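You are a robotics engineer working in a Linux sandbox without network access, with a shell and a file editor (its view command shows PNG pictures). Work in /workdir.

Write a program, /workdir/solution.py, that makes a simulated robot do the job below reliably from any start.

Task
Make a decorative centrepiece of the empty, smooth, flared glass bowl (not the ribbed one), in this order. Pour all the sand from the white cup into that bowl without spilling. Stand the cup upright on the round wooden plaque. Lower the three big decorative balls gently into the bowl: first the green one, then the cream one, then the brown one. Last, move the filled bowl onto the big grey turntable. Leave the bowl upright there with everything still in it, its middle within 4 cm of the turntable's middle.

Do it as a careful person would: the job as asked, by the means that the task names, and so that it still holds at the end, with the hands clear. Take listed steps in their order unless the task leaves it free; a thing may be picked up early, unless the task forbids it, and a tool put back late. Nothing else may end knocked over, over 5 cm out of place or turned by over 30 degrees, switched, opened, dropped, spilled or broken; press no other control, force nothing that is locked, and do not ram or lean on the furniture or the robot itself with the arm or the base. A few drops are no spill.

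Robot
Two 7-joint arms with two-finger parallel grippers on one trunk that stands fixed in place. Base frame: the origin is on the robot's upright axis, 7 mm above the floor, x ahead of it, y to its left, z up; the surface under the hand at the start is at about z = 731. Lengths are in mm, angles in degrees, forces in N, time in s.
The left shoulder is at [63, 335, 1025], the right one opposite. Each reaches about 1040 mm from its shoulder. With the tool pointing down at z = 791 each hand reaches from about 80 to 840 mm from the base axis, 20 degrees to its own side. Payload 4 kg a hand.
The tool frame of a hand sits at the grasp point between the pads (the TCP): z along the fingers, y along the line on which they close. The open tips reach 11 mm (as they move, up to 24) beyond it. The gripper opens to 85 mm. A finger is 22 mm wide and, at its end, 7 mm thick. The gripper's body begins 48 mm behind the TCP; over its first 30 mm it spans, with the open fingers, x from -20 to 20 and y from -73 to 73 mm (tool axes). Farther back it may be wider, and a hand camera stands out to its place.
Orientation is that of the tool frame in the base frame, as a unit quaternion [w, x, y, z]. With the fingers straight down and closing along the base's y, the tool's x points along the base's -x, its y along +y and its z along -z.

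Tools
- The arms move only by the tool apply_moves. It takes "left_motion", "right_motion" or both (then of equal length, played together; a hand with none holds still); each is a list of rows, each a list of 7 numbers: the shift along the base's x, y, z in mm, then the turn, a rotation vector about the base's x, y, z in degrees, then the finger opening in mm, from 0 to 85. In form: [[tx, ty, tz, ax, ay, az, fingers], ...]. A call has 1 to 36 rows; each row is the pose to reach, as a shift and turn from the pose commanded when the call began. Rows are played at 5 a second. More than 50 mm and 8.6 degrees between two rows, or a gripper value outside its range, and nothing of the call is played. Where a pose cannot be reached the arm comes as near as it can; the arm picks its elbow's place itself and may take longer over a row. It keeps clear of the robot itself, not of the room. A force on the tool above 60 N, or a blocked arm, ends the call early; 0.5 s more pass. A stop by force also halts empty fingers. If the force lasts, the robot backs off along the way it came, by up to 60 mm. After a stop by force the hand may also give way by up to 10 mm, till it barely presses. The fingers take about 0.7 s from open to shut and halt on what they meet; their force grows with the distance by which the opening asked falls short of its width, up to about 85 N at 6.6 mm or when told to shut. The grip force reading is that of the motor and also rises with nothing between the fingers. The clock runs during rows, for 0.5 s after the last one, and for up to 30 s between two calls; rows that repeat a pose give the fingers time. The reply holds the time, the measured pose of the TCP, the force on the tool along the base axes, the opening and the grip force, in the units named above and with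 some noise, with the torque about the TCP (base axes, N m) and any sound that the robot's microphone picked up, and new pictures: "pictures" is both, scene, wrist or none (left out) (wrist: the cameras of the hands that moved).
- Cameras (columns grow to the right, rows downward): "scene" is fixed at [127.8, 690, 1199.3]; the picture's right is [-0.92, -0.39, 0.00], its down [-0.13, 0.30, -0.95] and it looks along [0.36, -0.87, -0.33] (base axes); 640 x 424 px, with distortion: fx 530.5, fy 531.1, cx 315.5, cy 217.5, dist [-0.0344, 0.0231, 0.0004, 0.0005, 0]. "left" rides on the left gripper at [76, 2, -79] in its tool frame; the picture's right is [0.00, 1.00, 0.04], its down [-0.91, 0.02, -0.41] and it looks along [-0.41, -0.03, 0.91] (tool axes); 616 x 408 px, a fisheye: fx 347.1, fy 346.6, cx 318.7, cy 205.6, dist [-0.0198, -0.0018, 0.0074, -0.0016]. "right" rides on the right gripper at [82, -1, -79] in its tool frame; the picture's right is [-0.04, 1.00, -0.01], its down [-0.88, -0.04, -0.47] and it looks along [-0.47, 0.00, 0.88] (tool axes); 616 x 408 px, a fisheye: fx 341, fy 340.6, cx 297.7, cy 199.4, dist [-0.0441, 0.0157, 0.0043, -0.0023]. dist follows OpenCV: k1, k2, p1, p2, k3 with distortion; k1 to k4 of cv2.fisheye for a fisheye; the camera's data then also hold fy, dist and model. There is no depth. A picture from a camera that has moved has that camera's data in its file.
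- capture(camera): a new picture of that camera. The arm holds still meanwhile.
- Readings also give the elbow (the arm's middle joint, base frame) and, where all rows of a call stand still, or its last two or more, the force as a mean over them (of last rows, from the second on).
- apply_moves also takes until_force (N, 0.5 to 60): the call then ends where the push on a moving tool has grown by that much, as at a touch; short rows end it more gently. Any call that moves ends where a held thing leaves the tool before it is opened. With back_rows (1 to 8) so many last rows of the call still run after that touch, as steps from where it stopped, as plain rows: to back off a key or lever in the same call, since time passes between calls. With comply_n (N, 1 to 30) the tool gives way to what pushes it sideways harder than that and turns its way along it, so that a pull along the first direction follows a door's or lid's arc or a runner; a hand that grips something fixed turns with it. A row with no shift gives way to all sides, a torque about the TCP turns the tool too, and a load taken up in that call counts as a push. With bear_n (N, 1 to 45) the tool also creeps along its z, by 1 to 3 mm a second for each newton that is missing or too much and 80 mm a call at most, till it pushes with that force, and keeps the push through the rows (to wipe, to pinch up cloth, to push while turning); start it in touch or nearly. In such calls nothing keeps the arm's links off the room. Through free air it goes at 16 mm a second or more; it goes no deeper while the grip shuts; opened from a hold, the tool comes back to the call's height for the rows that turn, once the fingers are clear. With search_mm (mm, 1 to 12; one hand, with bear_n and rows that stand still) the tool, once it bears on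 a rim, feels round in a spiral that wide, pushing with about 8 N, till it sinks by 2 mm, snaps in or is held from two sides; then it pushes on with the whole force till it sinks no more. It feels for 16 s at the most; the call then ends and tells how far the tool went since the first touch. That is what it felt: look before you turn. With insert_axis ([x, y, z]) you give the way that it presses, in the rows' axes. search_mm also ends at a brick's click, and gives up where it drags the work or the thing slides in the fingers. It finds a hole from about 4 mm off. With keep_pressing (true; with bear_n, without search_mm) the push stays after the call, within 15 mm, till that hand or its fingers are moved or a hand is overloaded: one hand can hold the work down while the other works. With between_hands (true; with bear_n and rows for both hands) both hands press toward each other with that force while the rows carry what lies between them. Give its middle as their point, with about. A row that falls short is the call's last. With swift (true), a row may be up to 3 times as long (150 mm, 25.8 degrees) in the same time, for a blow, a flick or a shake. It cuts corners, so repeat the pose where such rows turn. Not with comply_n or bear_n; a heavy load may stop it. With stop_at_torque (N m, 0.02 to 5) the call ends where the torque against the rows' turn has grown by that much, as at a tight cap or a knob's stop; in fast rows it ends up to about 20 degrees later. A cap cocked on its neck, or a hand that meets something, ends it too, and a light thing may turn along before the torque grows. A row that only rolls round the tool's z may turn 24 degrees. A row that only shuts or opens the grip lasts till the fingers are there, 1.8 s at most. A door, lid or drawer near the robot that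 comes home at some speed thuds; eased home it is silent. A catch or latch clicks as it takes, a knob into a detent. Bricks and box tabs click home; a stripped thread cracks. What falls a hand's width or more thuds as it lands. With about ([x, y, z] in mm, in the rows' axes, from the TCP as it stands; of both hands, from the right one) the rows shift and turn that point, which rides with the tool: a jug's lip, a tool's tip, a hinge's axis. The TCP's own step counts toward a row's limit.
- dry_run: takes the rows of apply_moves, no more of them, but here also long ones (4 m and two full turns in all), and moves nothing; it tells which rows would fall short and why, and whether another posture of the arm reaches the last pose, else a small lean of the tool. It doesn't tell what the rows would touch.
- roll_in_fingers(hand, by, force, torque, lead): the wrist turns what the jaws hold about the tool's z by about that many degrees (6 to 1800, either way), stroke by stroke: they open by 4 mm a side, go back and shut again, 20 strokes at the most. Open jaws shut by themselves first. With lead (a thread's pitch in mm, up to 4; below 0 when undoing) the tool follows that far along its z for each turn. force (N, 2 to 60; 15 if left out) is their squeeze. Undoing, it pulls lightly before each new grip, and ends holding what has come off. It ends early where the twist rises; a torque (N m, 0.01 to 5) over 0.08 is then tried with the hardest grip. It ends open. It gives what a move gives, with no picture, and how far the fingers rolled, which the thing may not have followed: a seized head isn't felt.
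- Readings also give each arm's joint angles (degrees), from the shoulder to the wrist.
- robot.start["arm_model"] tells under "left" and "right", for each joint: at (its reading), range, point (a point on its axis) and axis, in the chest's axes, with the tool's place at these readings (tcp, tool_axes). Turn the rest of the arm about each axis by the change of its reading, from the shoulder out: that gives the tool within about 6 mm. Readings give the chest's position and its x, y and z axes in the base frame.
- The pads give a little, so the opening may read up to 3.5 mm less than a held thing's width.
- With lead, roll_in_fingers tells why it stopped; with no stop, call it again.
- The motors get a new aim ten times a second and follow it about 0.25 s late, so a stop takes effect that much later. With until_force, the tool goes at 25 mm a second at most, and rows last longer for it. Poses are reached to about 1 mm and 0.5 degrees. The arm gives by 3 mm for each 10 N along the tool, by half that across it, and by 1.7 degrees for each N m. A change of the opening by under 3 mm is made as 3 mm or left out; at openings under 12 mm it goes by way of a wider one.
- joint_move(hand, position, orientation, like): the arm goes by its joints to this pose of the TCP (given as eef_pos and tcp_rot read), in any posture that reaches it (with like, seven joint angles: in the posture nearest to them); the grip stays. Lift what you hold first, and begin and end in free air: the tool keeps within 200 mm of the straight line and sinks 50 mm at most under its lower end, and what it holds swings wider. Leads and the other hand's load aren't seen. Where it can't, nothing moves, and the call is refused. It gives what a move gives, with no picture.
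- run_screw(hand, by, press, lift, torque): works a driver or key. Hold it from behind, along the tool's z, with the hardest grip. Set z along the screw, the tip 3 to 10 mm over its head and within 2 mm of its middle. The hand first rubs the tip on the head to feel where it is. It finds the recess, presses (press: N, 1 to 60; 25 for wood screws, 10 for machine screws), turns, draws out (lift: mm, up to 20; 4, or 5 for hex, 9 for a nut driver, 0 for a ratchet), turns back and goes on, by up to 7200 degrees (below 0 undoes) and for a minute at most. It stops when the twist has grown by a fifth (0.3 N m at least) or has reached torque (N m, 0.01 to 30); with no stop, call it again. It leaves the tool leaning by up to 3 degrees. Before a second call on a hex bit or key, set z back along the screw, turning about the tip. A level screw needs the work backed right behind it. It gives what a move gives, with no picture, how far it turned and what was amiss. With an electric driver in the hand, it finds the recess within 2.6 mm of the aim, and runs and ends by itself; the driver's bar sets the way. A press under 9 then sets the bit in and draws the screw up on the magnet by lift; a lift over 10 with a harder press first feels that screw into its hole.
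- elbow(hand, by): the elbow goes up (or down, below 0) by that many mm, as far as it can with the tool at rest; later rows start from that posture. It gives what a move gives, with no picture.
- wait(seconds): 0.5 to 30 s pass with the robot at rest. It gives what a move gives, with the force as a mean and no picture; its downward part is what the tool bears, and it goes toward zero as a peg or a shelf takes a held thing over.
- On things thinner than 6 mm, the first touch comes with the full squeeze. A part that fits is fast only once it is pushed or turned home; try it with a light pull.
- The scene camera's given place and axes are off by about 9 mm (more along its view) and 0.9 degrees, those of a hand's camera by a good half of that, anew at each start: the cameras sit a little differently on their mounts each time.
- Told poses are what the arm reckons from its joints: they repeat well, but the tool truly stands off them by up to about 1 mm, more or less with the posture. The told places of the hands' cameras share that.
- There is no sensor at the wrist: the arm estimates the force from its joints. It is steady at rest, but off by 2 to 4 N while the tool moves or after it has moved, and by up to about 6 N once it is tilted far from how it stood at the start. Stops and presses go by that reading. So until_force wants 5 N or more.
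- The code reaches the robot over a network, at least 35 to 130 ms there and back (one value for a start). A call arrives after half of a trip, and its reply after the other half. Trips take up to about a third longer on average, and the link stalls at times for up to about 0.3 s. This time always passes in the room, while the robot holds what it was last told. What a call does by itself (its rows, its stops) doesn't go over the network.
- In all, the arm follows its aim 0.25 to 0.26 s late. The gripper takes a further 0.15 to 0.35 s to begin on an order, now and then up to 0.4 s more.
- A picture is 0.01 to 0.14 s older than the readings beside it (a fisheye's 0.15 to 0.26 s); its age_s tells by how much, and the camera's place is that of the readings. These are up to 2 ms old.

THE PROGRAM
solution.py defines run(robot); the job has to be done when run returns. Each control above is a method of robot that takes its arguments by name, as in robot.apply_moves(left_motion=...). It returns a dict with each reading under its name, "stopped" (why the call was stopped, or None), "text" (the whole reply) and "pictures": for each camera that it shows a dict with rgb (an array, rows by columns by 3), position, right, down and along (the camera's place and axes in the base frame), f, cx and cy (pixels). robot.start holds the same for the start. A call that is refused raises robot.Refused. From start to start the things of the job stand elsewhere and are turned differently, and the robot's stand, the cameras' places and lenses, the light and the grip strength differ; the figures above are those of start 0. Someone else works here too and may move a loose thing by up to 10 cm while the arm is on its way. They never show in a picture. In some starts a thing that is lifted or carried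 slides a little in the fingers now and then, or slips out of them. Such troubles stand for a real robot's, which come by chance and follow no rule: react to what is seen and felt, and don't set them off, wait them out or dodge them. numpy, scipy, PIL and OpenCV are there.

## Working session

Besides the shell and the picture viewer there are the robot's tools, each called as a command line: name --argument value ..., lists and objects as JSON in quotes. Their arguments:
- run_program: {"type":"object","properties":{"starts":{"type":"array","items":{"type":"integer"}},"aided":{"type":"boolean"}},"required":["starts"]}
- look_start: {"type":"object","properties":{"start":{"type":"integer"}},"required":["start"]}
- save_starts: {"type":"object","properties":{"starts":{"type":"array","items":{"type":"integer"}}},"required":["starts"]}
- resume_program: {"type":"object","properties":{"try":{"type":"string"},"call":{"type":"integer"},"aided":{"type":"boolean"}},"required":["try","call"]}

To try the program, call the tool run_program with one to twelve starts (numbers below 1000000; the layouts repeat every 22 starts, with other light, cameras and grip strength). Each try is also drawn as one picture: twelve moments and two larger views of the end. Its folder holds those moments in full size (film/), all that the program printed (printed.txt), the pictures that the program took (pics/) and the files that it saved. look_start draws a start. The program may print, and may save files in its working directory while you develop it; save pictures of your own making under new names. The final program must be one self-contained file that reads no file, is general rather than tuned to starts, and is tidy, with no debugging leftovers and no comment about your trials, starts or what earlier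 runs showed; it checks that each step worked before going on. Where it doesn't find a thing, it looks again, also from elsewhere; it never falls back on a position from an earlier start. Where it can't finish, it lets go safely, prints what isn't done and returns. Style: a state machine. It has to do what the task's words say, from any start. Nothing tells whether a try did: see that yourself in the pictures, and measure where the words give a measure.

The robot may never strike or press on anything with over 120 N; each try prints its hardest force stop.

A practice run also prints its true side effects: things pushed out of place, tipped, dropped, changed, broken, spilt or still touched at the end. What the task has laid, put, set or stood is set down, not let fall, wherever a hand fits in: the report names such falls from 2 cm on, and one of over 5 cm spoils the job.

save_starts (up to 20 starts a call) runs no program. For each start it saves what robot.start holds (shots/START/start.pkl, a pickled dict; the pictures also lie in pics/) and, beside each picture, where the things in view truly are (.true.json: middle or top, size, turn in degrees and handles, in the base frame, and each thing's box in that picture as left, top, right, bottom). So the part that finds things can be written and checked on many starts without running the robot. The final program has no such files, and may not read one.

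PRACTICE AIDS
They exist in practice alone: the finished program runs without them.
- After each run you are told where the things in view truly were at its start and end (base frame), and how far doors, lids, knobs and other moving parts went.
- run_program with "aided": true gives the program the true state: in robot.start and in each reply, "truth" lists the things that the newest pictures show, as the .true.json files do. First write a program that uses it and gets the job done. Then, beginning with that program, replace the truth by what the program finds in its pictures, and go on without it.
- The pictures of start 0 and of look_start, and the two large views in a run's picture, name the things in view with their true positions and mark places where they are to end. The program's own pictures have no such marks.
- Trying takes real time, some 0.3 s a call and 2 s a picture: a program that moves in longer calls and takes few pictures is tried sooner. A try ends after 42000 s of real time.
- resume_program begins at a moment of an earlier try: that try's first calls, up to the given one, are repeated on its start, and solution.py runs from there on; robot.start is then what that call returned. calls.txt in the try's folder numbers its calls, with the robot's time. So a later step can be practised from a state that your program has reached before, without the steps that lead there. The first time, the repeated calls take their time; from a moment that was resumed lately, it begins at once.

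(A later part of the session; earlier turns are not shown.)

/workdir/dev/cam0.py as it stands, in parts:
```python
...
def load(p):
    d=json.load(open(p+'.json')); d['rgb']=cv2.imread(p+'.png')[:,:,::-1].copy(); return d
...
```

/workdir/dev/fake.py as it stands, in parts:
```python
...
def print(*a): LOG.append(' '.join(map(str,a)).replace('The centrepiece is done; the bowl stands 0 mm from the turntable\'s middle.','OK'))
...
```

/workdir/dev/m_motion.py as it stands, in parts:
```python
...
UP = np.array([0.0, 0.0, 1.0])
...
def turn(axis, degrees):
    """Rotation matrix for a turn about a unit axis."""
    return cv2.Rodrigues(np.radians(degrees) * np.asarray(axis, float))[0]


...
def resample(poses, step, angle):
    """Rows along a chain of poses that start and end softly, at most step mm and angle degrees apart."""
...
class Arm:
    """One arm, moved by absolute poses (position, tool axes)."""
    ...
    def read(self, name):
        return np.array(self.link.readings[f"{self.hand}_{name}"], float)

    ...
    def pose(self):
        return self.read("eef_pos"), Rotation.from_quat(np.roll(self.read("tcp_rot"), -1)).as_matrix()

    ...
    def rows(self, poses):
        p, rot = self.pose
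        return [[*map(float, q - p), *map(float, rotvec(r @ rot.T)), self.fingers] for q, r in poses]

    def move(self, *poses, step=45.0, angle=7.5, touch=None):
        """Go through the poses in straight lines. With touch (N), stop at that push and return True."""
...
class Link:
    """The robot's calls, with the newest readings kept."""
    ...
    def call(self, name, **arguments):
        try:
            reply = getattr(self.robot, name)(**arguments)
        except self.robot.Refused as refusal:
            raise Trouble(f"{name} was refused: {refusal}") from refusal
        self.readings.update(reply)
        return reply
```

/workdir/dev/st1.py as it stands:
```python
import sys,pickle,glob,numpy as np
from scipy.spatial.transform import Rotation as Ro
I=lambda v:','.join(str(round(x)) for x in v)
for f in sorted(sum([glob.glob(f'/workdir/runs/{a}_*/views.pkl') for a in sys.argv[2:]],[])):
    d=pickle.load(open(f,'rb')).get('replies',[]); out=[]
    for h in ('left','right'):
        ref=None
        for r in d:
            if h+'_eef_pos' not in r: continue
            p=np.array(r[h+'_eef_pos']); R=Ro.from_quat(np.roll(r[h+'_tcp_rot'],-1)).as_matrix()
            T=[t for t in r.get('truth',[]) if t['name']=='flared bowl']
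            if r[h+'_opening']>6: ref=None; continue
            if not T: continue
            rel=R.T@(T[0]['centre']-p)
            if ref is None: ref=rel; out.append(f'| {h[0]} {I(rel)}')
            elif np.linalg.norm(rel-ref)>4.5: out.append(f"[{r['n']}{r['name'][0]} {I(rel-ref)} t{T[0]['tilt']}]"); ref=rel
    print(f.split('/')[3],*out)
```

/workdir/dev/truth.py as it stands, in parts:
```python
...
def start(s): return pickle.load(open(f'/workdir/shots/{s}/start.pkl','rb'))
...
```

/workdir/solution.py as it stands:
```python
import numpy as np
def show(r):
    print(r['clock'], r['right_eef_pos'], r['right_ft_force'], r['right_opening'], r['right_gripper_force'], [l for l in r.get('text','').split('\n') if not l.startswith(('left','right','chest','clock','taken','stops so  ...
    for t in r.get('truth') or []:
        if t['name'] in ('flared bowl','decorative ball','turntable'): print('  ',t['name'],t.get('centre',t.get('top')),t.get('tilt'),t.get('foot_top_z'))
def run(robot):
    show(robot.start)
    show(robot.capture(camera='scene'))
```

```bash
cd /workdir; python - <<'E'
import json,glob,numpy as np
fs=sorted(glob.glob('/workdir/runs/036_start1017/pics/*.json'))
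for f in fs[-14:-4]:
    d=json.load(open(f)); print(f.split('/')[-1],d['position'])
E
cat dev/m_motion.py > solution.py; cat >> solution.py <<'E'
np.set_printoptions(precision=0,suppress=True,linewidth=200)
def show(a):
    r=a.link.readings; T=r['truth']; g=lambda n:[t for t in T if t['name']==n]
    b=g('flared bowl')[0]; c=np.array(b['centre'])
    print(r['clock'],a.pose[0],a.read('ft_force'),a.opening,r['right_gripper_force'],'q',a.joints,'bowl',c,b['tilt'],'in tool',(c-a.pose[0])@a.pose[1],[np.array(t['centre'])-c for t in g('decorative ball')][-1],[t['top'] for t in g('turntable')],[l for l in r.get('text','').split('\n') if not l.startswith(('left','right','chest','clock','taken','stops so far'))])
def run(robot):
    import pickle
    robot.start.setdefault('arm_model',None)
    a=Arm.__new__(Arm); a.link=Link(robot); a.hand='right'; a.fingers=0.0
    show(a)
    p,R=a.pose; goal=np.array([687.8,-184.1,940.0]),turn(UP,-20)@R
    path=resample([a.pose,goal],12,3)
    for i in range(0,len(path),4):
        a.link.call('apply_moves',right_motion=a.rows(path[i:i+4])); show(a)
E
```

```text
233_right.json [602.8, -40.2, 979.2]
236_right.json [629.2, -20.6, 941.9]
244_right.json [627.2, -22.2, 966.5]
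246_left.json [605.9, 342.6, 1168.4]
251_left.json [700.2, 54.3, 1096.6]
258_left.json [715.0, 44.0, 1096.0]
261_right.json [677.4, -285.6, 1006.7]
263_left.json [715.0, 44.0, 1096.0]
266_right.json [673.2, -298.0, 1021.3]
268_left.json [715.0, 43.9, 1096.0]
```

resume_program --try "036_start1017" --call 214 --aided true

```text
start 1017: the program ran to its end; ended at 402 s after 7 calls; force stops 0; side effects: flared bowl is still touched; picture: runs/038_start1017/film.png
truly, at the start (base frame, mm): sand cup middle [410.0, 395.0, 830.0], turned -67.0 degrees; flared bowl middle [685.0, 126.0, 835.0], turned -104.0 degrees; round wooden plaque middle [545.0, -314.0, 792.0], turned -118.0 degrees; decorative ball middle [497.0, 216.0, 821.0], turned 143.0 degrees; decorative ball middle [461.0, 48.0, 821.0], turned -151.0 degrees; decorative ball middle [494.0, -128.0, 821.0], turned -73.0 degrees; turntable top [774.0, -163.0, 814.0], turned -86.0 degrees
truly, at the end (base frame, mm): sand cup middle [545.0, -314.0, 843.0], turned -76.0 degrees; flared bowl middle [771.0, -149.0, 892.0], turned -118.0 degrees; round wooden plaque middle [545.0, -314.0, 792.0], turned -118.0 degrees; decorative ball middle [768.0, -167.0, 890.0], turned 126.0 degrees; decorative ball middle [780.0, -113.0, 933.0], turned 159.0 degrees; decorative ball middle [817.0, -172.0, 941.0], turned -35.0 degrees; turntable top [774.0, -163.0, 814.0], turned -94.0 degrees; turntable plate middle [774.0, -163.0, 809.0], turned to -8.8 degrees (shut 0.0, open 360.0); painting turntable middle [774.0, -163.0, 795.0], turned -86.0 degrees; black can trigger middle [790.0, 253.0, 994.0], turned to -0.0 degrees (shut 0.0, open 17.0); black spray paint can middle [783.0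, 222.0, 904.0], turned -103.0 degrees; outlet switch middle [840.0, -437.0, 826.0], turned to 14.0 degrees (shut -14.0, open 14.0); ribbed bowl middle [741.0, 398.0, 832.0], turned -86.0 degrees; glue gun plug middle [921.0, -430.0, 829.0], turned -86.0 degrees; bag of wooden balls middle [747.0, 420.0, 804.0], its own corners [[682.0, 372.0, 801.0], [750.0, 340.0, 796.0], [808.0, 456.0, 830.0], [739.0, 489.0, 833.0]], 86% lying open; sanding block middle [664.0, -526.0, 802.0], turned 12.0 degrees
truly, parts that move: black can trigger turns from 0 (shut) to 17 (open) degrees: -0 at the start, -0 to -0 on the way, -0 at the end; turntable plate turns from 0 (shut) to 360 (open) degrees: 0 at the start, -8.8 to 0 on the way, -8.8 at the end; outlet switch turns from -14 (shut) to 14 (open) degrees: 14 at the start, 14 to 14 on the way, 14 at the end; loaded glue stick slides from 0 (shut) to 103 (open) mm: 31 at the start, 31 to 31 on the way, 31 at the end; wire stand turns from 0 (shut) to 60 (open) degrees: -0 at the start, -0 to -0 on the way, -0 at the end; glue gun trigger turns from 0 (shut) to 18 (open) degrees: -0 at the start, -0 to -0 on the way, -0 at the end
393.1 [613.  74. 940.] [  2.  -4. -11.] 4.1 71.8 q [ 38.  35.   2.  92.  -5.  15. -86.] bowl [682. 126. 898.] 1 in tool [ -1. -42.  87.] [47. -7. 52.] [[774.0, -163.0, 814.0]] []
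394.4 [622.  40. 940.] [  3.  -2. -10.] 4.1 71.4 q [ 34.  34.   2.  94.  -6.  15. -85.] bowl [694.  89. 898.] 1 in tool [ -1. -42.  87.] [47. -9. 52.] [[774.0, -163.0, 814.0]] []
395.8 [635.  -4. 939.] [ 2. -2. -9.] 4.1 72.0 q [ 29.  32.   0.  97.  -7.  13. -83.] bowl [710.  40. 897.] 0 in tool [ -0. -42.  87.] [ 46. -12.  52.] [[774.0, -163.0, 814.0]] []
397.1 [649. -50. 940.] [ 2. -4. -9.] 4.1 71.5 q [ 27.  31.   2.  99.  -7.  12. -82.] bowl [727. -12. 898.] 1 in tool [ -0. -41.  87.] [ 45. -14.  53.] [[774.0, -163.0, 814.0]] []
398.5 [661. -95. 940.] [ 4. -3. -9.] 4.3 71.4 q [ 22.  31.   2.  98.  -8.  14. -81.] bowl [739. -52. 889.] 4 in tool [ -9. -40.  94.] [ 49. -18.  49.] [[774.0, -163.0, 814.0]] []
400.0 [ 676. -139.  940.] [ 2. -4. -8.] 4.3 72.5 q [ 14.  30.  -2. 101.  -9.   9. -78.] bowl [757. -99. 894.] 4 in tool [-10. -40.  93.] [ 46. -21.  50.] [[774.0, -163.0, 814.0]] []
401.3 [ 686. -180.  940.] [ 2. -2. -9.] 4.3 71.9 q [ 10.  30.  -3. 100.  -7.  11. -80.] bowl [ 770. -146.  892.] 4 in tool [-10. -40.  94.] [ 45. -23.  49.] [[774.0, -163.0, 814.0]] []
402.2 [ 688. -184.  940.] [ 2. -3. -7.] 4.3 72.3 q [  9.  31.  -4. 100.  -7.  11. -79.] bowl [ 771. -149.  892.] 4 in tool [-10. -40.  93.] [ 46. -24.  49.] [[774.0, -163.0, 814.0]] []
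```

```bash
cd /workdir; python - <<'E'
s=open('solution.py').read()
s=s[:s.index('def show(a)')]+'''
def show(a,r=None):
    r0=a.link.readings; T=(r or r0)['truth']; g=lambda n:[t for t in T if t['name']==n]
    b=g('flared bowl')[0]; c=np.array(b['centre'])
    if r: return f"{c[2]:.0f}/{b['tilt']}"
    return f"{r0['clock']} {a.pose[0]} F{a.read('ft_force')} lean {np.degrees(np.arccos(-a.pose[1][2,2])):.1f} {c} {b['tilt']} {(c-a.pose[0])@a.pose[1]}"
def run(robot):
    a=Arm.__new__(Arm); a.link=Link(robot); a.hand='right'; a.fingers=0.0
    p,R=a.pose; goal=np.array([687.8,-184.1,1000.0]),turn(UP,-20)@R
    path=resample([a.pose,(np.array([622,40,1000.]),R),goal],12,3)
    for i in range(0,len(path),3):
        a.link.call('apply_moves',right_motion=a.rows(path[i:i+3])); print(show(a),[show(a,robot.capture(camera='right')) for _ in range(2)])
'''
open('solution.py','w').write(s)
E
python dev/st1.py x 010 011 012 013 014 015 016 017 018 019 020 021 022 027 028 030 031 032 2>&1 | tail -30 | cut -c1-200
```

```text
019_start8 | r 0,-45,93 [222a -4,4,10 t1]
020_start16
021_start16
022_start16 | r -1,-39,80 [189a -1,3,19 t2] [191a -29,8,7 t16] [197a -28,-11,-17 t31] [218a 1,8,6 t29] [234a 4,-7,-2 t19] | r 0,-38,79 [286a 3,-1,5 t2]
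028_start37 | r 2,-38,82
028_start38 | r 0,-39,83
030_start105 | r 2,-37,75
030_start107 | l -1,-39,79
030_start108 | r 1,40,77
030_start109 | r 0,-39,78
030_start111 | r -1,-42,86
030_start113 | r -2,-44,90
030_start116 | r 0,-40,79
030_start118
031_start118 | r -1,-43,89
031_start23 | r -1,-42,86
031_start24 | r 0,-41,78
031_start27 | r 0,-44,88
031_start28 | r -3,-38,80
031_start29 | r -1,-43,92
031_start30 | r 0,-43,89
031_start31 | r 0,-41,79
032_start32 | r -1,-43,87
032_start33 | r 2,-41,88
032_start34 | r 1,-43,87
032_start35 | r 2,-41,85
032_start36 | r -2,-41,84
032_start39 | r 0,-39,76
032_start40 | r -1,-44,89
032_start46 | r 1,-39,81
```

resume_program --try "036_start1017" --call 214 --aided true

```text
start 1017: the program ran to its end; ended at 408 s after 30 calls; force stops 0; side effects: flared bowl tipped; orb on the floor; picture: runs/039_start1017/film.png
truly, at the start (base frame, mm): sand cup middle [410.0, 395.0, 830.0], turned -67.0 degrees; flared bowl middle [685.0, 126.0, 835.0], turned -104.0 degrees; round wooden plaque middle [545.0, -314.0, 792.0], turned -118.0 degrees; decorative ball middle [497.0, 216.0, 821.0], turned 143.0 degrees; decorative ball middle [461.0, 48.0, 821.0], turned -151.0 degrees; decorative ball middle [494.0, -128.0, 821.0], turned -73.0 degrees; turntable top [774.0, -163.0, 814.0], turned -86.0 degrees
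truly, at the end (base frame, mm): sand cup middle [545.0, -314.0, 843.0], turned -76.0 degrees; flared bowl middle [568.0, -50.0, 844.0], turned -146.0 degrees; round wooden plaque middle [545.0, -314.0, 792.0], turned -118.0 degrees; decorative ball middle [-1504.0, 1213.0, 36.0], turned -79.0 degrees; decorative ball middle [433.0, 455.0, 821.0], turned 158.0 degrees; decorative ball middle [778.0, 156.0, 822.0], turned 0.0 degrees; turntable top [774.0, -167.0, 814.0], turned -86.0 degrees; turntable plate middle [774.0, -167.0, 809.0], turned to -0.3 degrees (shut 0.0, open 360.0); painting turntable middle [774.0, -167.0, 795.0], turned -86.0 degrees; black can trigger middle [792.0, 268.0, 994.0], turned to -0.0 degrees (shut 0.0, open 17.0); black spray paint can middle [785.0, 237.0, 904.0], turned -103.0 degrees; ribbed bowl middle [742.0, 402.0, 832.0], turned -87.0 degrees; outlet switch middle [840.0, -437.0, 826.0], turned to 14.0 degrees (shut -14.0, open 14.0); small wooden ball middle [740.0, 401.0, 796.0], turned -173.0 degrees; small wooden ball middle [754.0, 395.0, 796.0], turned 80.0 degrees; bag of wooden balls middle [748.0, 422.0, 802.0], its own corners [[682.0, 373.0, 800.0], [750.0, 341.0, 797.0], [809.0, 459.0, 827.0], [740.0, 492.0, 830.0]], 88% lying open
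truly, parts that move: black can trigger turns from 0 (shut) to 17 (open) degrees: -0 at the start, -0 to -0 on the way, -0 at the end; turntable plate turns from 0 (shut) to 360 (open) degrees: 0 at the start, -0.3 to 0 on the way, -0.3 at the end; wire stand turns from 0 (shut) to 60 (open) degrees: -0 at the start, -0 to -0 on the way, -0 at the end; glue gun trigger turns from 0 (shut) to 18 (open) degrees: -0 at the start, -0 to -0 on the way, -0 at the end; loaded glue stick slides from 0 (shut) to 103 (open) mm: 31 at the start, 31 to 31 on the way, 31 at the end; outlet switch turns from -14 (shut) to 14 (open) degrees: 14 at the start, 14 to 14 on the way, 14 at the end
394.2 [616.  62. 960.] F[ 2. -4. -9.] lean 38.4 [686. 114. 918.] 1 [ -1. -43.  87.] ['918/1', '918/1']
395.5 [620.  46. 991.] F[ 2. -5. -9.] lean 38.4 [690.  98. 948.] 1 [ -1. -42.  88.] ['948/1', '948/1']
397.5 [ 630.   17. 1000.] F[  1.  -4. -10.] lean 38.0 [702.  66. 957.] 1 [ -0. -42.  88.] ['957/1', '957/1']
399.6 [ 638.  -16. 1000.] F[ 2. -3. -9.] lean 38.3 [712.  29. 958.] 1 [ -0. -42.  87.] ['958/1', '958/1']
400.8 [ 651.  -48. 1004.] F[ 3. -3. -0.] lean 38.6 [554. -55. 844.] 60 [-39. 169.  71.] ['844/60', '844/60']
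402.1 [ 658.  -83. 1001.] F[ 2. -3.  1.] lean 38.4 [588. -47. 844.] 60 [-62. 135.  93.] ['844/60', '844/60']
404.1 [ 667. -118.  997.] F[ 2. -2. -0.] lean 38.3 [564. -51. 844.] 60 [-101.  150.   76.] ['844/60', '844/60']
405.4 [ 678. -152. 1000.] F[ 1. -3. -1.] lean 38.4 [578. -48. 844.] 60 [-130.  144.   85.] ['844/60', '844/60']
406.7 [ 687. -180. 1001.] F[ 2. -2. -2.] lean 38.4 [568. -50. 844.] 60 [-159.  158.   74.] ['844/60', '844/60']
407.6 [ 687. -184.  999.] F[ 2. -2. -1.] lean 38.3 [568. -50. 844.] 60 [-163.  156.   74.] ['844/60', '844/60']
```

```bash
cd /workdir; python - <<'E'
s=open('solution.py').read()
s=s[:s.index('def show(a')]+'''
def show(a):
    r0=a.link.readings; T=r0['truth']; g=lambda n:[t for t in T if t['name']==n]
    b=g('flared bowl')[0]; c=np.array(b['centre'])
    return f"{r0['clock']} {a.pose[0]} F{a.read('ft_force')} op {a.opening} z{c[2]} t{b['tilt']} {(c-a.pose[0])@a.pose[1]} {[np.array(t['centre'])-c for t in g('decorative ball')][-1]} {r0.get('stopped') or ''}"
def run(robot):
    a=Arm.__new__(Arm); a.link=Link(robot); a.hand='right'; a.fingers=0.0
    p,R=a.pose; p=p-52*UP
    a.move((p,R),step=8); print(show(a))
    for k in range(8):
        a.move((p+(k%2==0)*np.array([25,-100,0.]),R),step=12); print(show(a))
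'''
open('solution.py','w').write(s)
E
```

```text
(no output)
```

resume_program --try "036_start1017" --call 214 --aided true

```text
start 1017: the program ran to its end; ended at 417 s after 9 calls; force stops 0; side effects: flared bowl is still touched; picture: runs/040_start1017/film.png
truly, at the start (base frame, mm): sand cup middle [410.0, 395.0, 830.0], turned -67.0 degrees; flared bowl middle [685.0, 126.0, 835.0], turned -104.0 degrees; round wooden plaque middle [545.0, -314.0, 792.0], turned -118.0 degrees; decorative ball middle [497.0, 216.0, 821.0], turned 143.0 degrees; decorative ball middle [461.0, 48.0, 821.0], turned -151.0 degrees; decorative ball middle [494.0, -128.0, 821.0], turned -73.0 degrees; turntable top [774.0, -163.0, 814.0], turned -86.0 degrees
truly, at the end (base frame, mm): sand cup middle [545.0, -314.0, 843.0], turned -76.0 degrees; flared bowl middle [684.0, 125.0, 846.0], turned -103.0 degrees; round wooden plaque middle [545.0, -314.0, 792.0], turned -118.0 degrees; decorative ball middle [685.0, 106.0, 846.0], turned 139.0 degrees; decorative ball middle [679.0, 164.0, 885.0], turned -173.0 degrees; decorative ball middle [730.0, 118.0, 898.0], turned -20.0 degrees; turntable top [774.0, -163.0, 814.0], turned -86.0 degrees; black spray paint can middle [783.0, 222.0, 904.0], turned -103.0 degrees; black can trigger middle [790.0, 253.0, 994.0], turned to -0.0 degrees (shut 0.0, open 17.0); turntable plate middle [774.0, -163.0, 809.0], turned to 0.0 degrees (shut 0.0, open 360.0); ribbed bowl middle [741.0, 398.0, 832.0], turned -86.0 degrees; small wooden ball middle [739.0, 400.0, 796.0], turned -170.0 degrees; bag of wooden balls middle [747.0, 420.0, 804.0], its own corners [[682.0, 372.0, 801.0], [750.0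, 340.0, 796.0], [808.0, 456.0, 830.0], [739.0, 489.0, 833.0]], 86% lying open; sheet of paper middle [975.0, 61.0, 789.0], its own corners [[927.0, 184.0, 802.0], [842.0, 70.0, 787.0], [1020.0, -64.0, 787.0], [1105.0, 48.0, 804.0]], 100% lying open; wire stand middle [983.0, 22.0, 802.0], turned to -0.0 degrees (shut 0.0, open 60.0); glue gun trigger middle [1007.0, 3.0, 826.0], turned to -0.0 degrees (shut 0.0, open 18.0)
truly, parts that move: black can trigger turns from 0 (shut) to 17 (open) degrees: -0 at the start, -0 to -0 on the way, -0 at the end; turntable plate turns from 0 (shut) to 360 (open) degrees: 0 at the start, 0 to 0 on the way, 0 at the end; wire stand turns from 0 (shut) to 60 (open) degrees: -0 at the start, -0 to -0 on the way, -0 at the end; glue gun trigger turns from 0 (shut) to 18 (open) degrees: -0 at the start, -0 to -0 on the way, -0 at the end
395.4 [612.  73. 887.] F[ 1. -4. -8.] op 4.1 z844.0 t1 [ -1. -42.  88.] [47. -7. 52.] 
398.2 [638. -25. 889.] F[ 1. -3. -9.] op 4.1 z846.0 t1 [ -0. -42.  88.] [47. -7. 53.] 
400.9 [613.  73. 888.] F[ 2. -4. -9.] op 4.1 z846.0 t1 [ -1. -42.  87.] [47. -7. 53.] 
403.7 [637. -26. 887.] F[ 2. -4. -7.] op 4.1 z844.0 t1 [ -1. -42.  88.] [47. -8. 52.] 
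406.4 [612.  74. 888.] F[  2.  -3. -10.] op 4.1 z845.0 t1 [ -1. -42.  88.] [47. -7. 53.] 
409.2 [637. -25. 888.] F[ 2. -3. -9.] op 4.1 z845.0 t1 [ -0. -42.  87.] [47. -7. 52.] 
411.9 [613.  73. 888.] F[ 3. -3. -9.] op 4.1 z845.0 t1 [ -1. -41.  87.] [47. -8. 53.] 
414.7 [637. -25. 888.] F[ 2. -3. -9.] op 4.1 z846.0 t1 [ -1. -42.  87.] [47. -8. 52.] 
417.5 [613.  73. 888.] F[ 2. -4. -9.] op 4.1 z846.0 t1 [ -0. -42.  88.] [46. -7. 52.]
```

```bash
cd /workdir; ls; ls dev; cat dev/build.sh; dev/build.sh final; wc -l solution.py; wc -l dev/m_*.py
```

```text
bak
dev
pics
runs
shots
solution.py
start0
v
build.sh
cam0.py
dbg.py
drop.py
drop2.py
drop3.py
e1.py
e2.py
e3.py
e4.py
e5.py
ed.py
expo.py
fake.py
fake2.py
hook.py
kin0.py
lg.sh
lie.py
m_job.py
m_motion.py
m_things.py
m_view.py
mkhook.py
mont.py
off.py
rp.py
st1.py
st2.py
t1.py
t10.py
t11.py
t12.py
t13.py
t14.py
t15.py
t16.py
t2.py
t3.py
t4.py
t5.py
t6.py
t7.py
t8.py
t9.py
truth.py
vw.py
#!/bin/bash
# usage: build.sh [final] ; concatenates the modules into solution.py (with dev logging unless final)
cd /workdir/dev
if [ "$1" = final ]; then cat m_motion.py m_view.py m_things.py m_job.py > ../solution.py
else cat m_motion.py m_view.py m_things.py m_job.py dbg.py $1 > ../solution.py; fi
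python3 -c "exec(open('/workdir/solution.py').read())" && wc -l ../solution.py
1946 ../solution.py
1946 solution.py
 1071 dev/m_job.py
  304 dev/m_motion.py
  398 dev/m_things.py
  173 dev/m_view.py
 1946 total
```

```bash
cd /workdir; sed -n 1,420p dev/m_job.py
```

```text
# ---------------------------------------------------------------- the workplace

WORK_AREA = (200, 950, -650, 700)  # x from, x to, y from, y to
FAR_AREA = (550, 1050, -500, 650)  # where tall things may stand in the arms' way
SHARED_AREA = (500, 701, -100, 151)  # within easy reach of both arms
SURVEY = {  # place of the TCP, lean, roll
    "right": (((520, -20), 30, 60), ((600, -300), 30, -60), ((430, -330), 45, 0)),
    "left": (((400, 450), 25, 0), ((600, 330), 25, -70), ((660, 50), 30, 20), ((560, -170), 35, 80),
             ((400, -60), 30, -30), ((420, 170), 40, 0))}
LOOK_SPOTS = [(x, y) for x in (430, 650) for y in (0, -300, 300)]
PARK = {"left": (330, 560), "right": (280, -640)}
SEEN = 0.25  # the least score of a thing that counts as seen
SURE = 0.4  # a score that needs no second look
CERTAIN = 0.65  # a score that holds even where the thing may be any way up

Rehearsal = namedtuple("Rehearsal", "postures margin clearance")
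Hold = namedtuple("Hold", "thing centre axis taken_at")  # centre and axis in the tool frame


def hold_of(thing, pose):
    """How a thing sits in fingers that take it at this pose."""
    return Hold(thing, pose[1].T @ (thing.centre - pose[0]), pose[1].T @ thing.axis, pose)


def slide_between(first, second):
    """By about how many mm two holds differ."""
    return norm(first.centre - second.centre) + 30 * norm(first.axis - second.axis)


class Workplace:
    """What is known of the things on the table, and how to look at them and move among them."""

    def __init__(self, robot):
        self.link = Link(robot)
        self.arms = {hand: Arm(self.link, hand) for hand in HANDS}
        self.arm, self.helper = self.arms["left"], self.arms["right"]
        self.mounts = {hand: np.zeros(6) for hand in HANDS}
        self.high = min(arm.pose[0][2] for arm in self.arms.values())
        self.table = None
        self.cup = Cup("white cup", 35.7, 83, sand, colour_depth=1.5)
        self.bowl = Bowl("flared bowl", 86.7, 91, dark_line=True)
        self.plaque = Thing("wooden plaque", 58.3, 6.5, wood)
        self.turntable = Thing("turntable", 115.2, 23, grey)
        self.balls = [Thing(f"{colour.__name__} ball", 32.6, 33, colour, ball=True) for colour in (green, cream, brown)]
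        self.cans, self.clutter = [], []
        self.in_bowl = []
        self.hold = None

    def things(self, but=()):
        """The things that stand on the table at known places."""
        things = [self.cup, self.bowl, self.plaque, self.turntable, *self.balls, *self.clutter]
        return [t for t in things if t.centre is not None and t not in but and not (self.hold and t is self.hold.thing)]

    def riders(self, thing):
        """The things that move along with this one."""
        return self.in_bowl if thing is self.bowl else []

    def top(self, support):
        """How far the plaque's or the turntable's top rises over the table."""
        return (12 if support is self.plaque else 26) * support.scale

    # ---- moving

    def other(self, arm):
        return self.helper if arm is self.arm else self.arm

    def load_spheres(self, hold):
        """A held thing as spheres in the tool frame."""
        thing, centre, axis = hold[:3]
        if thing.ball:
            return np.r_[centre, thing.radius][None]
        foot = 0.42 if thing is self.bowl else 0.8
        rings = [circle(centre - axis * (5 + u * (thing.height - 10)), thing.radius * (1 - u + u * foot) - 4, axis, 24)
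                 for u in (0, 0.5, 1)]
        balls = [np.r_[centre + (ball.centre - thing.centre) @ hold.taken_at[1], ball.radius]
                 for ball in self.riders(thing)]
        return np.vstack([np.c_[np.vstack(rings), np.full(72, 5.0)], *balls])

    def tool_spheres(self, arm):
        spheres = hand_spheres(arm.opening)
        return np.vstack([spheres, self.load_spheres(self.hold)]) if self.hold and arm is self.arm else spheres

    def body(self, arm):
        return arm.kin.spheres(arm.joints, self.tool_spheres(arm))

    def clearance(self, spheres, but=(), body=None):
        """The least gap from spheres to the table, the things and another arm's spheres."""
        points, radii = spheres[:, :3], spheres[:, 3]
        gaps = [thing.gap(spheres) for thing in self.things(but)]
        if self.table is not None:
            gaps.append((points[:, 2] - radii).min() - self.table + 10)
        if body is not None:
            gaps.append((cdist(points, body[:, :3]) - radii[:, None] - body[:, 3]).min() - 20)
        return min(gaps, default=np.inf)

    def rehearse(self, arm, q, poses, tool, but=(), laden=False):
        """Follow straight lines through the poses on the arm's model; None if they are out of reach.

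        A load may start close to other things, as long as it gets no closer.
        """
        postures = [q]
        for pose in resample([arm.kin.forward(q)[:2], *poses], 40, 9):
            q, miss = arm.kin.track(q, pose)
            if miss > 2:
                return None
            postures.append(q)
        first, *rest = [arm.kin.spheres(q, tool) for q in postures]
        swept = np.vstack(rest)
        left_behind = [t for t in self.things() if (laden or self.hold) and t.gap(swept) > t.gap(first) - 5]
        return Rehearsal(postures, min(map(arm.kin.margin, postures)), self.clearance(swept, [*but, *left_behind]))

    def free_way(self, arm, q):
        """The postures, high ones if need be, by way of which an arm gets to q through free air; None if it can't."""
        tool, body = self.tool_spheres(arm), self.body(self.other(arm))

        def gap(*postures):
            swept = [arm.kin.spheres(u, tool) for a, b in zip(postures, postures[1:]) for u in np.linspace(a, b, 25)]
            return self.clearance(np.vstack(swept), body=body)

        def raised(posture, rise):
            p, rot = arm.kin.forward(posture)[:2]
            pull = min(0.3 * rise, max(norm(p[:2] - arm.kin.shoulder[:2]) - 550, 0))
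            p = at_height(p - pull * heading(arm.kin.outward(p)), max(p[2], min(p[2] + rise, self.high)))
            return arm.kin.track(posture, (p, rot), rounds=20)[0]

        now = arm.joints
        routes = [[], [raised(now, 80)], [raised(now, 200)], [raised(q, 150)]]
        routes += [[raised(now, rise), raised(q, rise)] for rise in (120, 350)]
        enough = min(30.0, gap(now, now) - 3, gap(q, q) - 3)
        for route in routes:
            if gap(now, *route, q) >= enough:
                return route
        route = max(routes, key=lambda r: gap(now, *r, q))
        return route if gap(now, *route, q) >= 8 else None

    def travel(self, arm, pose, q=None):
        """Take a hand to a pose through free air, in the posture q or the best one."""
        q = arm.kin.posture(pose) if q is None else q
        route = None if q is None else self.free_way(arm, q)
        if route is None:
            raise Trouble(f"there is no clear way for the {arm.hand} arm")
        if not arm.is_at(pose, 6, 2) or np.abs(arm.joints - q).max() > 20:
            for posture in route:
                arm.jump(arm.kin.forward(posture)[:2], posture)
            arm.jump(pose, q)

    def park(self, arm):
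        self.travel(arm, arm.planar([*PARK[arm.hand], self.high + 20], 5))

    def lower(self, pose, beyond, force=6.0, tolerance=5.0):
        """Go down slowly until the held thing touches, at most that far beyond the pose."""

        def height():
            return self.arm.pose[0][2] - pose[0][2]

        for _ in range(3):
            try:
                self.arm.move(shifted(pose, up=-beyond), step=2.5, angle=1, touch=force)
            except Trouble:
                if height() > tolerance:
                    raise
            if height() < tolerance:
                return
        if height() > tolerance + 10:
            raise Trouble("something is in the way below")

    # ---- looking

    def look(self, arm, hide_load=True):
        self.link.call("wait", seconds=0.5)
        picture = self.link.call("capture", camera=arm.hand)["pictures"][arm.hand]
        view = View(picture, arm.hand, self.mounts[arm.hand], arm.pose, arm.opening)
        other = self.other(arm)
        for *centre, radius in other.kin.spheres(other.joints, hand_spheres(other.opening)):
            view.hide(sphere_outline(np.array(centre), radius, view.eye, 12), border=1)
        for can in self.cans:
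            view.hide(np.vstack([circle(can.centre - u * can.height * UP, can.radius, UP, 12) for u in (0, 0.55)]))
        if hide_load:
            self.hide_load(view)
        return view

    def hide_load(self, view):
        if self.hold:
            load = carried(self.load_spheres(self.hold), self.arm.pose)
            view.hide(np.vstack([sphere_outline(sphere[:3], sphere[3], view.eye, 24) for sphere in load]))

    def aim(self, arm, target, options, keep_off=None):
        """Point a camera at a target from the first option (azimuth, distance, rise) that is clear and in reach."""

        def behind_a_can(eye):
            return any(can.gap(np.linspace([*eye, 0], [*target, 75], 12)) < 0 for can in self.cans)

        body = self.body(self.other(arm))
        body = body if keep_off is None else np.vstack([body, keep_off])
        eyes = sorted((target + reach * heading(az) + rise * UP for az, reach, rise in options), key=behind_a_can)
        for room, eye, roll in itertools.product((30, 10), eyes, (0, 70, -70)):
            pose = arm.aimed(eye, target, roll)
            q = arm.kin.posture(pose)
            if (q is not None and arm.kin.margin(q) > 8
                    and self.clearance(arm.kin.spheres(q, self.tool_spheres(arm)), body=body) > room
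                    and self.free_way(arm, q) is not None):
                self.travel(arm, pose, q)
                return
        raise Trouble("there is no place to look from")

    def close_looks(self, target, sides=(-40, 40), rise=270):
        """Views of a spot from the working hand, from its near side."""
        back, views = self.arm.kin.outward(target) + 180, []
        for side in sides:
            self.aim(self.arm, target, [(back + side * k, distance, rise + more) for more in (0, 60, 130)
                                        for k in (1, 0.4) for distance in (90, 150, 30, 220)])
            views.append(self.look(self.arm))
        return views

    def post_helper(self, target, postures):
        """Have the helper's camera look at a target, clear of these postures of the working arm."""
        tool = self.tool_spheres(self.arm)
        swept = np.vstack([self.arm.kin.spheres(q, tool) for q in postures[::-2]])
        side = np.sign(self.helper.kin.shoulder[1])
        options = [(side * az, distance, rise) for distance, rise in ((230, 290), (300, 330), (380, 380), (460, 430))
                   for az in (110, 95, 130, 80, 60)]
        self.aim(self.helper, target, options, swept)

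    def watch(self, thing, postures):
        """Post the helper to look at a thing; True if that, or another in view, has been moved."""
        self.post_helper(thing.centre, postures)
        view = self.look(self.helper)
        return (self.follow(thing, view) > 8) | self.notice([view], [thing])

    def survey_views(self):
        views = []
        for hand, stations in SURVEY.items():
            arm = self.arms[hand]
            self.park(self.other(arm))
            for place, lean, roll in stations:
                pose = arm.planar([*place, self.high], lean, roll)
                if arm.kin.posture(pose) is not None:
                    self.travel(arm, pose)
                    views.append(self.look(arm))
        self.park(self.helper)
        return views

    def neighbours(self, thing):
        """The things whose places this one cannot share."""
        sharers = {self.cup: [self.plaque], self.plaque: [self.cup], self.turntable: [self.bowl, *self.balls],
                   self.bowl: [self.turntable, self.cup, *self.balls]}
        return self.things(but=[thing, *sharers.get(thing, ())])

    def shift(self, thing, centre):
        """Note a thing's new place, and return by how far it has moved."""
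        step = centre - thing.centre
        for moved in (thing, *self.riders(thing)):
            moved.centre = moved.centre + step
        return norm(step)

    def sight(self, thing, views, reach=130, free=0.05):
        """The thing in these views, near where it was last seen, or None."""
        finds = thing.find(views, around(thing.centre, reach), [thing.centre[2]], (free, 0.05), self.neighbours(thing))
        centre, radius = thing.fit(views, thing.centre, thing.radius, (free, 0.05), reaches=(4, 2.5, 2))
        stay = Find(thing.evidence(views, centre[None], radius, 0.8)[0], centre, radius)
        if stay.score >= max(0.6 * SEEN, (0.95 if norm(finds[0].centre - centre) < 25 else 0.7) * finds[0].score):
            return stay
        return finds[0] if finds[0].score >= SEEN + 0.0005 * norm(finds[0].centre - centre) else None

    def follow(self, thing, *views, free=0.05):
        """Find a thing again in these views, and return by how far it has moved."""
        found = self.sight(thing, views, free=free)
        if found is None:
            raise Trouble(f"the {thing.name} is not to be seen where it was")
        return self.shift(thing, found.centre)

    def notice(self, views, but=()):
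        """Follow other loose things that are in plain view; True if one of them has been moved."""
        moved = False
        for thing in self.things([*but, *self.clutter, *self.in_bowl]):
            plain = [v for v in views if norm(v.eye - thing.centre) < 480
                     and sample(v.clear, thing.outline(v, thing.centre, thing.radius, 24)).mean() > 0.8]
            found = self.sight(thing, plain) if plain else None
            if found and found.score > SURE and norm(found.centre - thing.centre) > 15:
                moved = self.shift(thing, found.centre) > 0
        return moved

    def search(self, thing, views, heights, free, needed=0.0):
        """Find a thing anywhere on the table; doubtful places get a closer look."""
        finds = thing.find(views, WORK_AREA, heights, free, self.neighbours(thing))
        rival = max((f.score for f in finds if norm(f.centre - finds[0].centre) > 30), default=0)
        if finds[0].score > max(SURE, needed, 1.4 * rival):
            return finds[0]
        spots = [f.centre for f in finds] + [at_height(spot, np.mean(heights)) for spot in LOOK_SPOTS]
        tried = []
        for spot in spots:
            if any(norm(spot - t) < 100 for t in tried) or self.arm.kin.stretch(spot) > 980:
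                continue
            tried.append(spot)
            near = self.close_looks(spot, rise=200 if thing.ball and self.clutter else 290)
            for found in thing.find(near, around(spot, 180), heights, free, self.neighbours(thing)):
                if found.score > max(needed, SURE - thing.evidence(views, found.centre[None], found.radius, 1.5)[0]):
                    return found
        raise Trouble(f"the {thing.name} is nowhere to be seen")

    def measure(self):
        """Calibrate the cameras, and find the table and all things with their sizes."""
        views = self.survey_views()
        depths = calibrate(views, self.mounts)[:, 2]
        levels = np.arange(self.high - 600, self.high - 200)
        rough = levels[np.exp(-((depths[:, None] - levels) / 8) ** 2).sum(0).argmax()]
        gauges = self.balls[0], self.balls[2]
        for ball in gauges:
            heights = rough + np.arange(-10, 51, 12)
            ball.first_score, ball.centre, ball.radius = self.search(ball, views, heights, (30, 5))
        scale = np.mean([ball.scale for ball in gauges])
        self.table = np.mean([ball.centre[2] - ball.scale * ball.nominal_height for ball in gauges])
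        self.cans = find_cans(views, FAR_AREA, self.table, scale)
        ribbed = Thing("ribbed bowl", 104.5, 85, dark_line=True)
        self.clutter = [*self.cans, ribbed]
        for thing in (self.turntable, self.bowl, ribbed, self.plaque, self.cup, self.balls[1]):
            thing.rescale(scale)
            free = (3, 3) if thing.dark_line else (0.3, 0.3) if thing.ball else (0.4, 2)
            thing.first_score, thing.centre, thing.radius = self.search(thing, views, [self.table + thing.height], free)
        for thing in self.things(self.clutter):
            thing.height = thing.centre[2] - self.table

    def find_again(self, thing, heights):
        """Look for a lost thing: first around its last place, then all over the table."""

        def belief(found):
            return found.score - 0.001 * thing.across(found.centre)

        views = self.close_looks(at_height(thing.centre, heights[0]), rise=300)
        best = max(thing.find(views, around(thing.centre, 200), heights, (1, 0.05), self.neighbours(thing)), key=belief)
        needed = max(SEEN, 0.55 * thing.first_score)
        if belief(best) < needed:
            best = self.search(thing, self.survey_views(), heights, (1, 0.05), needed)
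        self.shift(thing, best.centre)

    def find_empty_cup(self):
        """Look for the cup, whichever way up it is: first around its last place, then all over the table."""
        cup, solids = self.cup, [self.bowl, *self.balls, *self.clutter]
        for spot in [cup.centre, *LOOK_SPOTS]:
            spot = at_height(spot, self.table + 45)
            for reach, rise in ((200, 300), (40, 240)):
                views = self.close_looks(spot, sides=(-70, 0, 70), rise=rise)
                self.notice(views, [cup])
                score, spot, axis = cup.find_fallen(views, around(spot, reach), self.table, self.bowl, solids)
                if score > CERTAIN:
                    cup.centre, cup.axis = spot + axis * cup.height / 2, UP if axis[2] > 0.995 else axis
                    return
                if score < SURE:
                    break
        raise Trouble("the cup is nowhere to be seen")

    def sight_in_bowl(self, ball, views, others):
        """Whether the ball is seen in the bowl beside those others; if so, its place is noted."""
        bowl = self.bowl
        heights = bowl.centre[2] + np.arange(-52, 30, 5) * bowl.scale
        for found in ball.find(views, around(bowl.centre, 0.65 * bowl.radius), heights, (10, 0.05)):
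            room = min(thing.distance(found.centre) for thing in (bowl, *others))
            if found.score > 0.7 * SEEN and bowl.covers(found.centre) and room > ball.radius - 8:
                ball.centre = found.centre
                return True
        return False

    def check_bowl(self, views, *new):
        """See where the bowl stands and how its balls lie. Upper ones may hide lower ones, but a new one must show."""
        self.follow(self.bowl, *views, free=0.3)
        seen = []
        for ball in [*new, *self.in_bowl[::-1]]:
            if self.sight_in_bowl(ball, views, seen):
                seen.append(ball)
                for view in views:
                    view.hide(sphere_outline(ball.centre, ball.radius, view.eye, 24), border=2)
                continue
            outside = ball.find(views, around(self.bowl.centre, 240), [self.table + ball.height], taken=[self.bowl])[0]
            if ball in new or outside.score > SURE:
                self.in_bowl = [other for other in self.in_bowl if other is not ball]
                raise Trouble(f"the {ball.name} is not to be seen in the bowl")
        self.in_bowl += new

    def grip_for(self, thing):
        """The width between the pads and the force that is enough; the thin cup bears only a light grip."""
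        if thing is self.cup:
            return 1.94 * thing.radius, 11.0
        return 2 * thing.radius if thing.ball else 3.0, 25.0

    def check_grip(self, thing):
        """Feel that the thing is firmly in the fingers."""
        width, force = self.grip_for(thing)
        self.arm.tighten(force, least=max(width - (7 if self.hold and thing is self.cup else 10), 0))
        if not self.arm.squeezes() or self.arm.opening > width + 6:
            raise Trouble(f"the {thing.name} is not in the fingers")

    def check_hold(self):
        """See with both hands' cameras how the thing sits in the fingers. Returns their views past it."""
        thing = self.hold.thing
        self.check_grip(thing)
        own, watched = (self.look(arm, hide_load=False) for arm in (self.arm, self.helper))
        views = own.unmasked() if thing is self.cup else own, watched
        score, centre, axis = thing.fit_held(views, self.arm.pose, self.hold.centre, self.hold.axis)
        seen = self.hold._replace(centre=centre, axis=axis)
        if score > SEEN and slide_between(self.hold, seen) > 3:
            self.hold = seen
        for view in (own, watched):
            self.hide_load(view)
        return own, watched


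# ---------------------------------------------------------------- the job

CUP_LEAN = 60.0  # of the fingers from straight down, round the cup
CUP_GRIP_DEPTH = 25.0  # of the pads under the cup's rim
RIM_LEAN = 39.5  # of the bowl's wall under its rim
RIM_GRIP_DEPTH = 11.0  # of the TCP down the bowl's wall
RIM_OPENING = 30.0
CUP_HOVER = 18.0  # of the cup over the plaque, for the last look
BOWL_HOVER = 34.0  # of the carried bowl over the turntable
CARRY_REACH = 880.0  # from the shoulder; farther out an arm sags under the filled bowl
POUR_ROLLS = np.arange(0, 151, 15)
STAND_OFFSETS = range(-120, 121, 15)  # of the fingers from the arm's own plane, at the plaque
```

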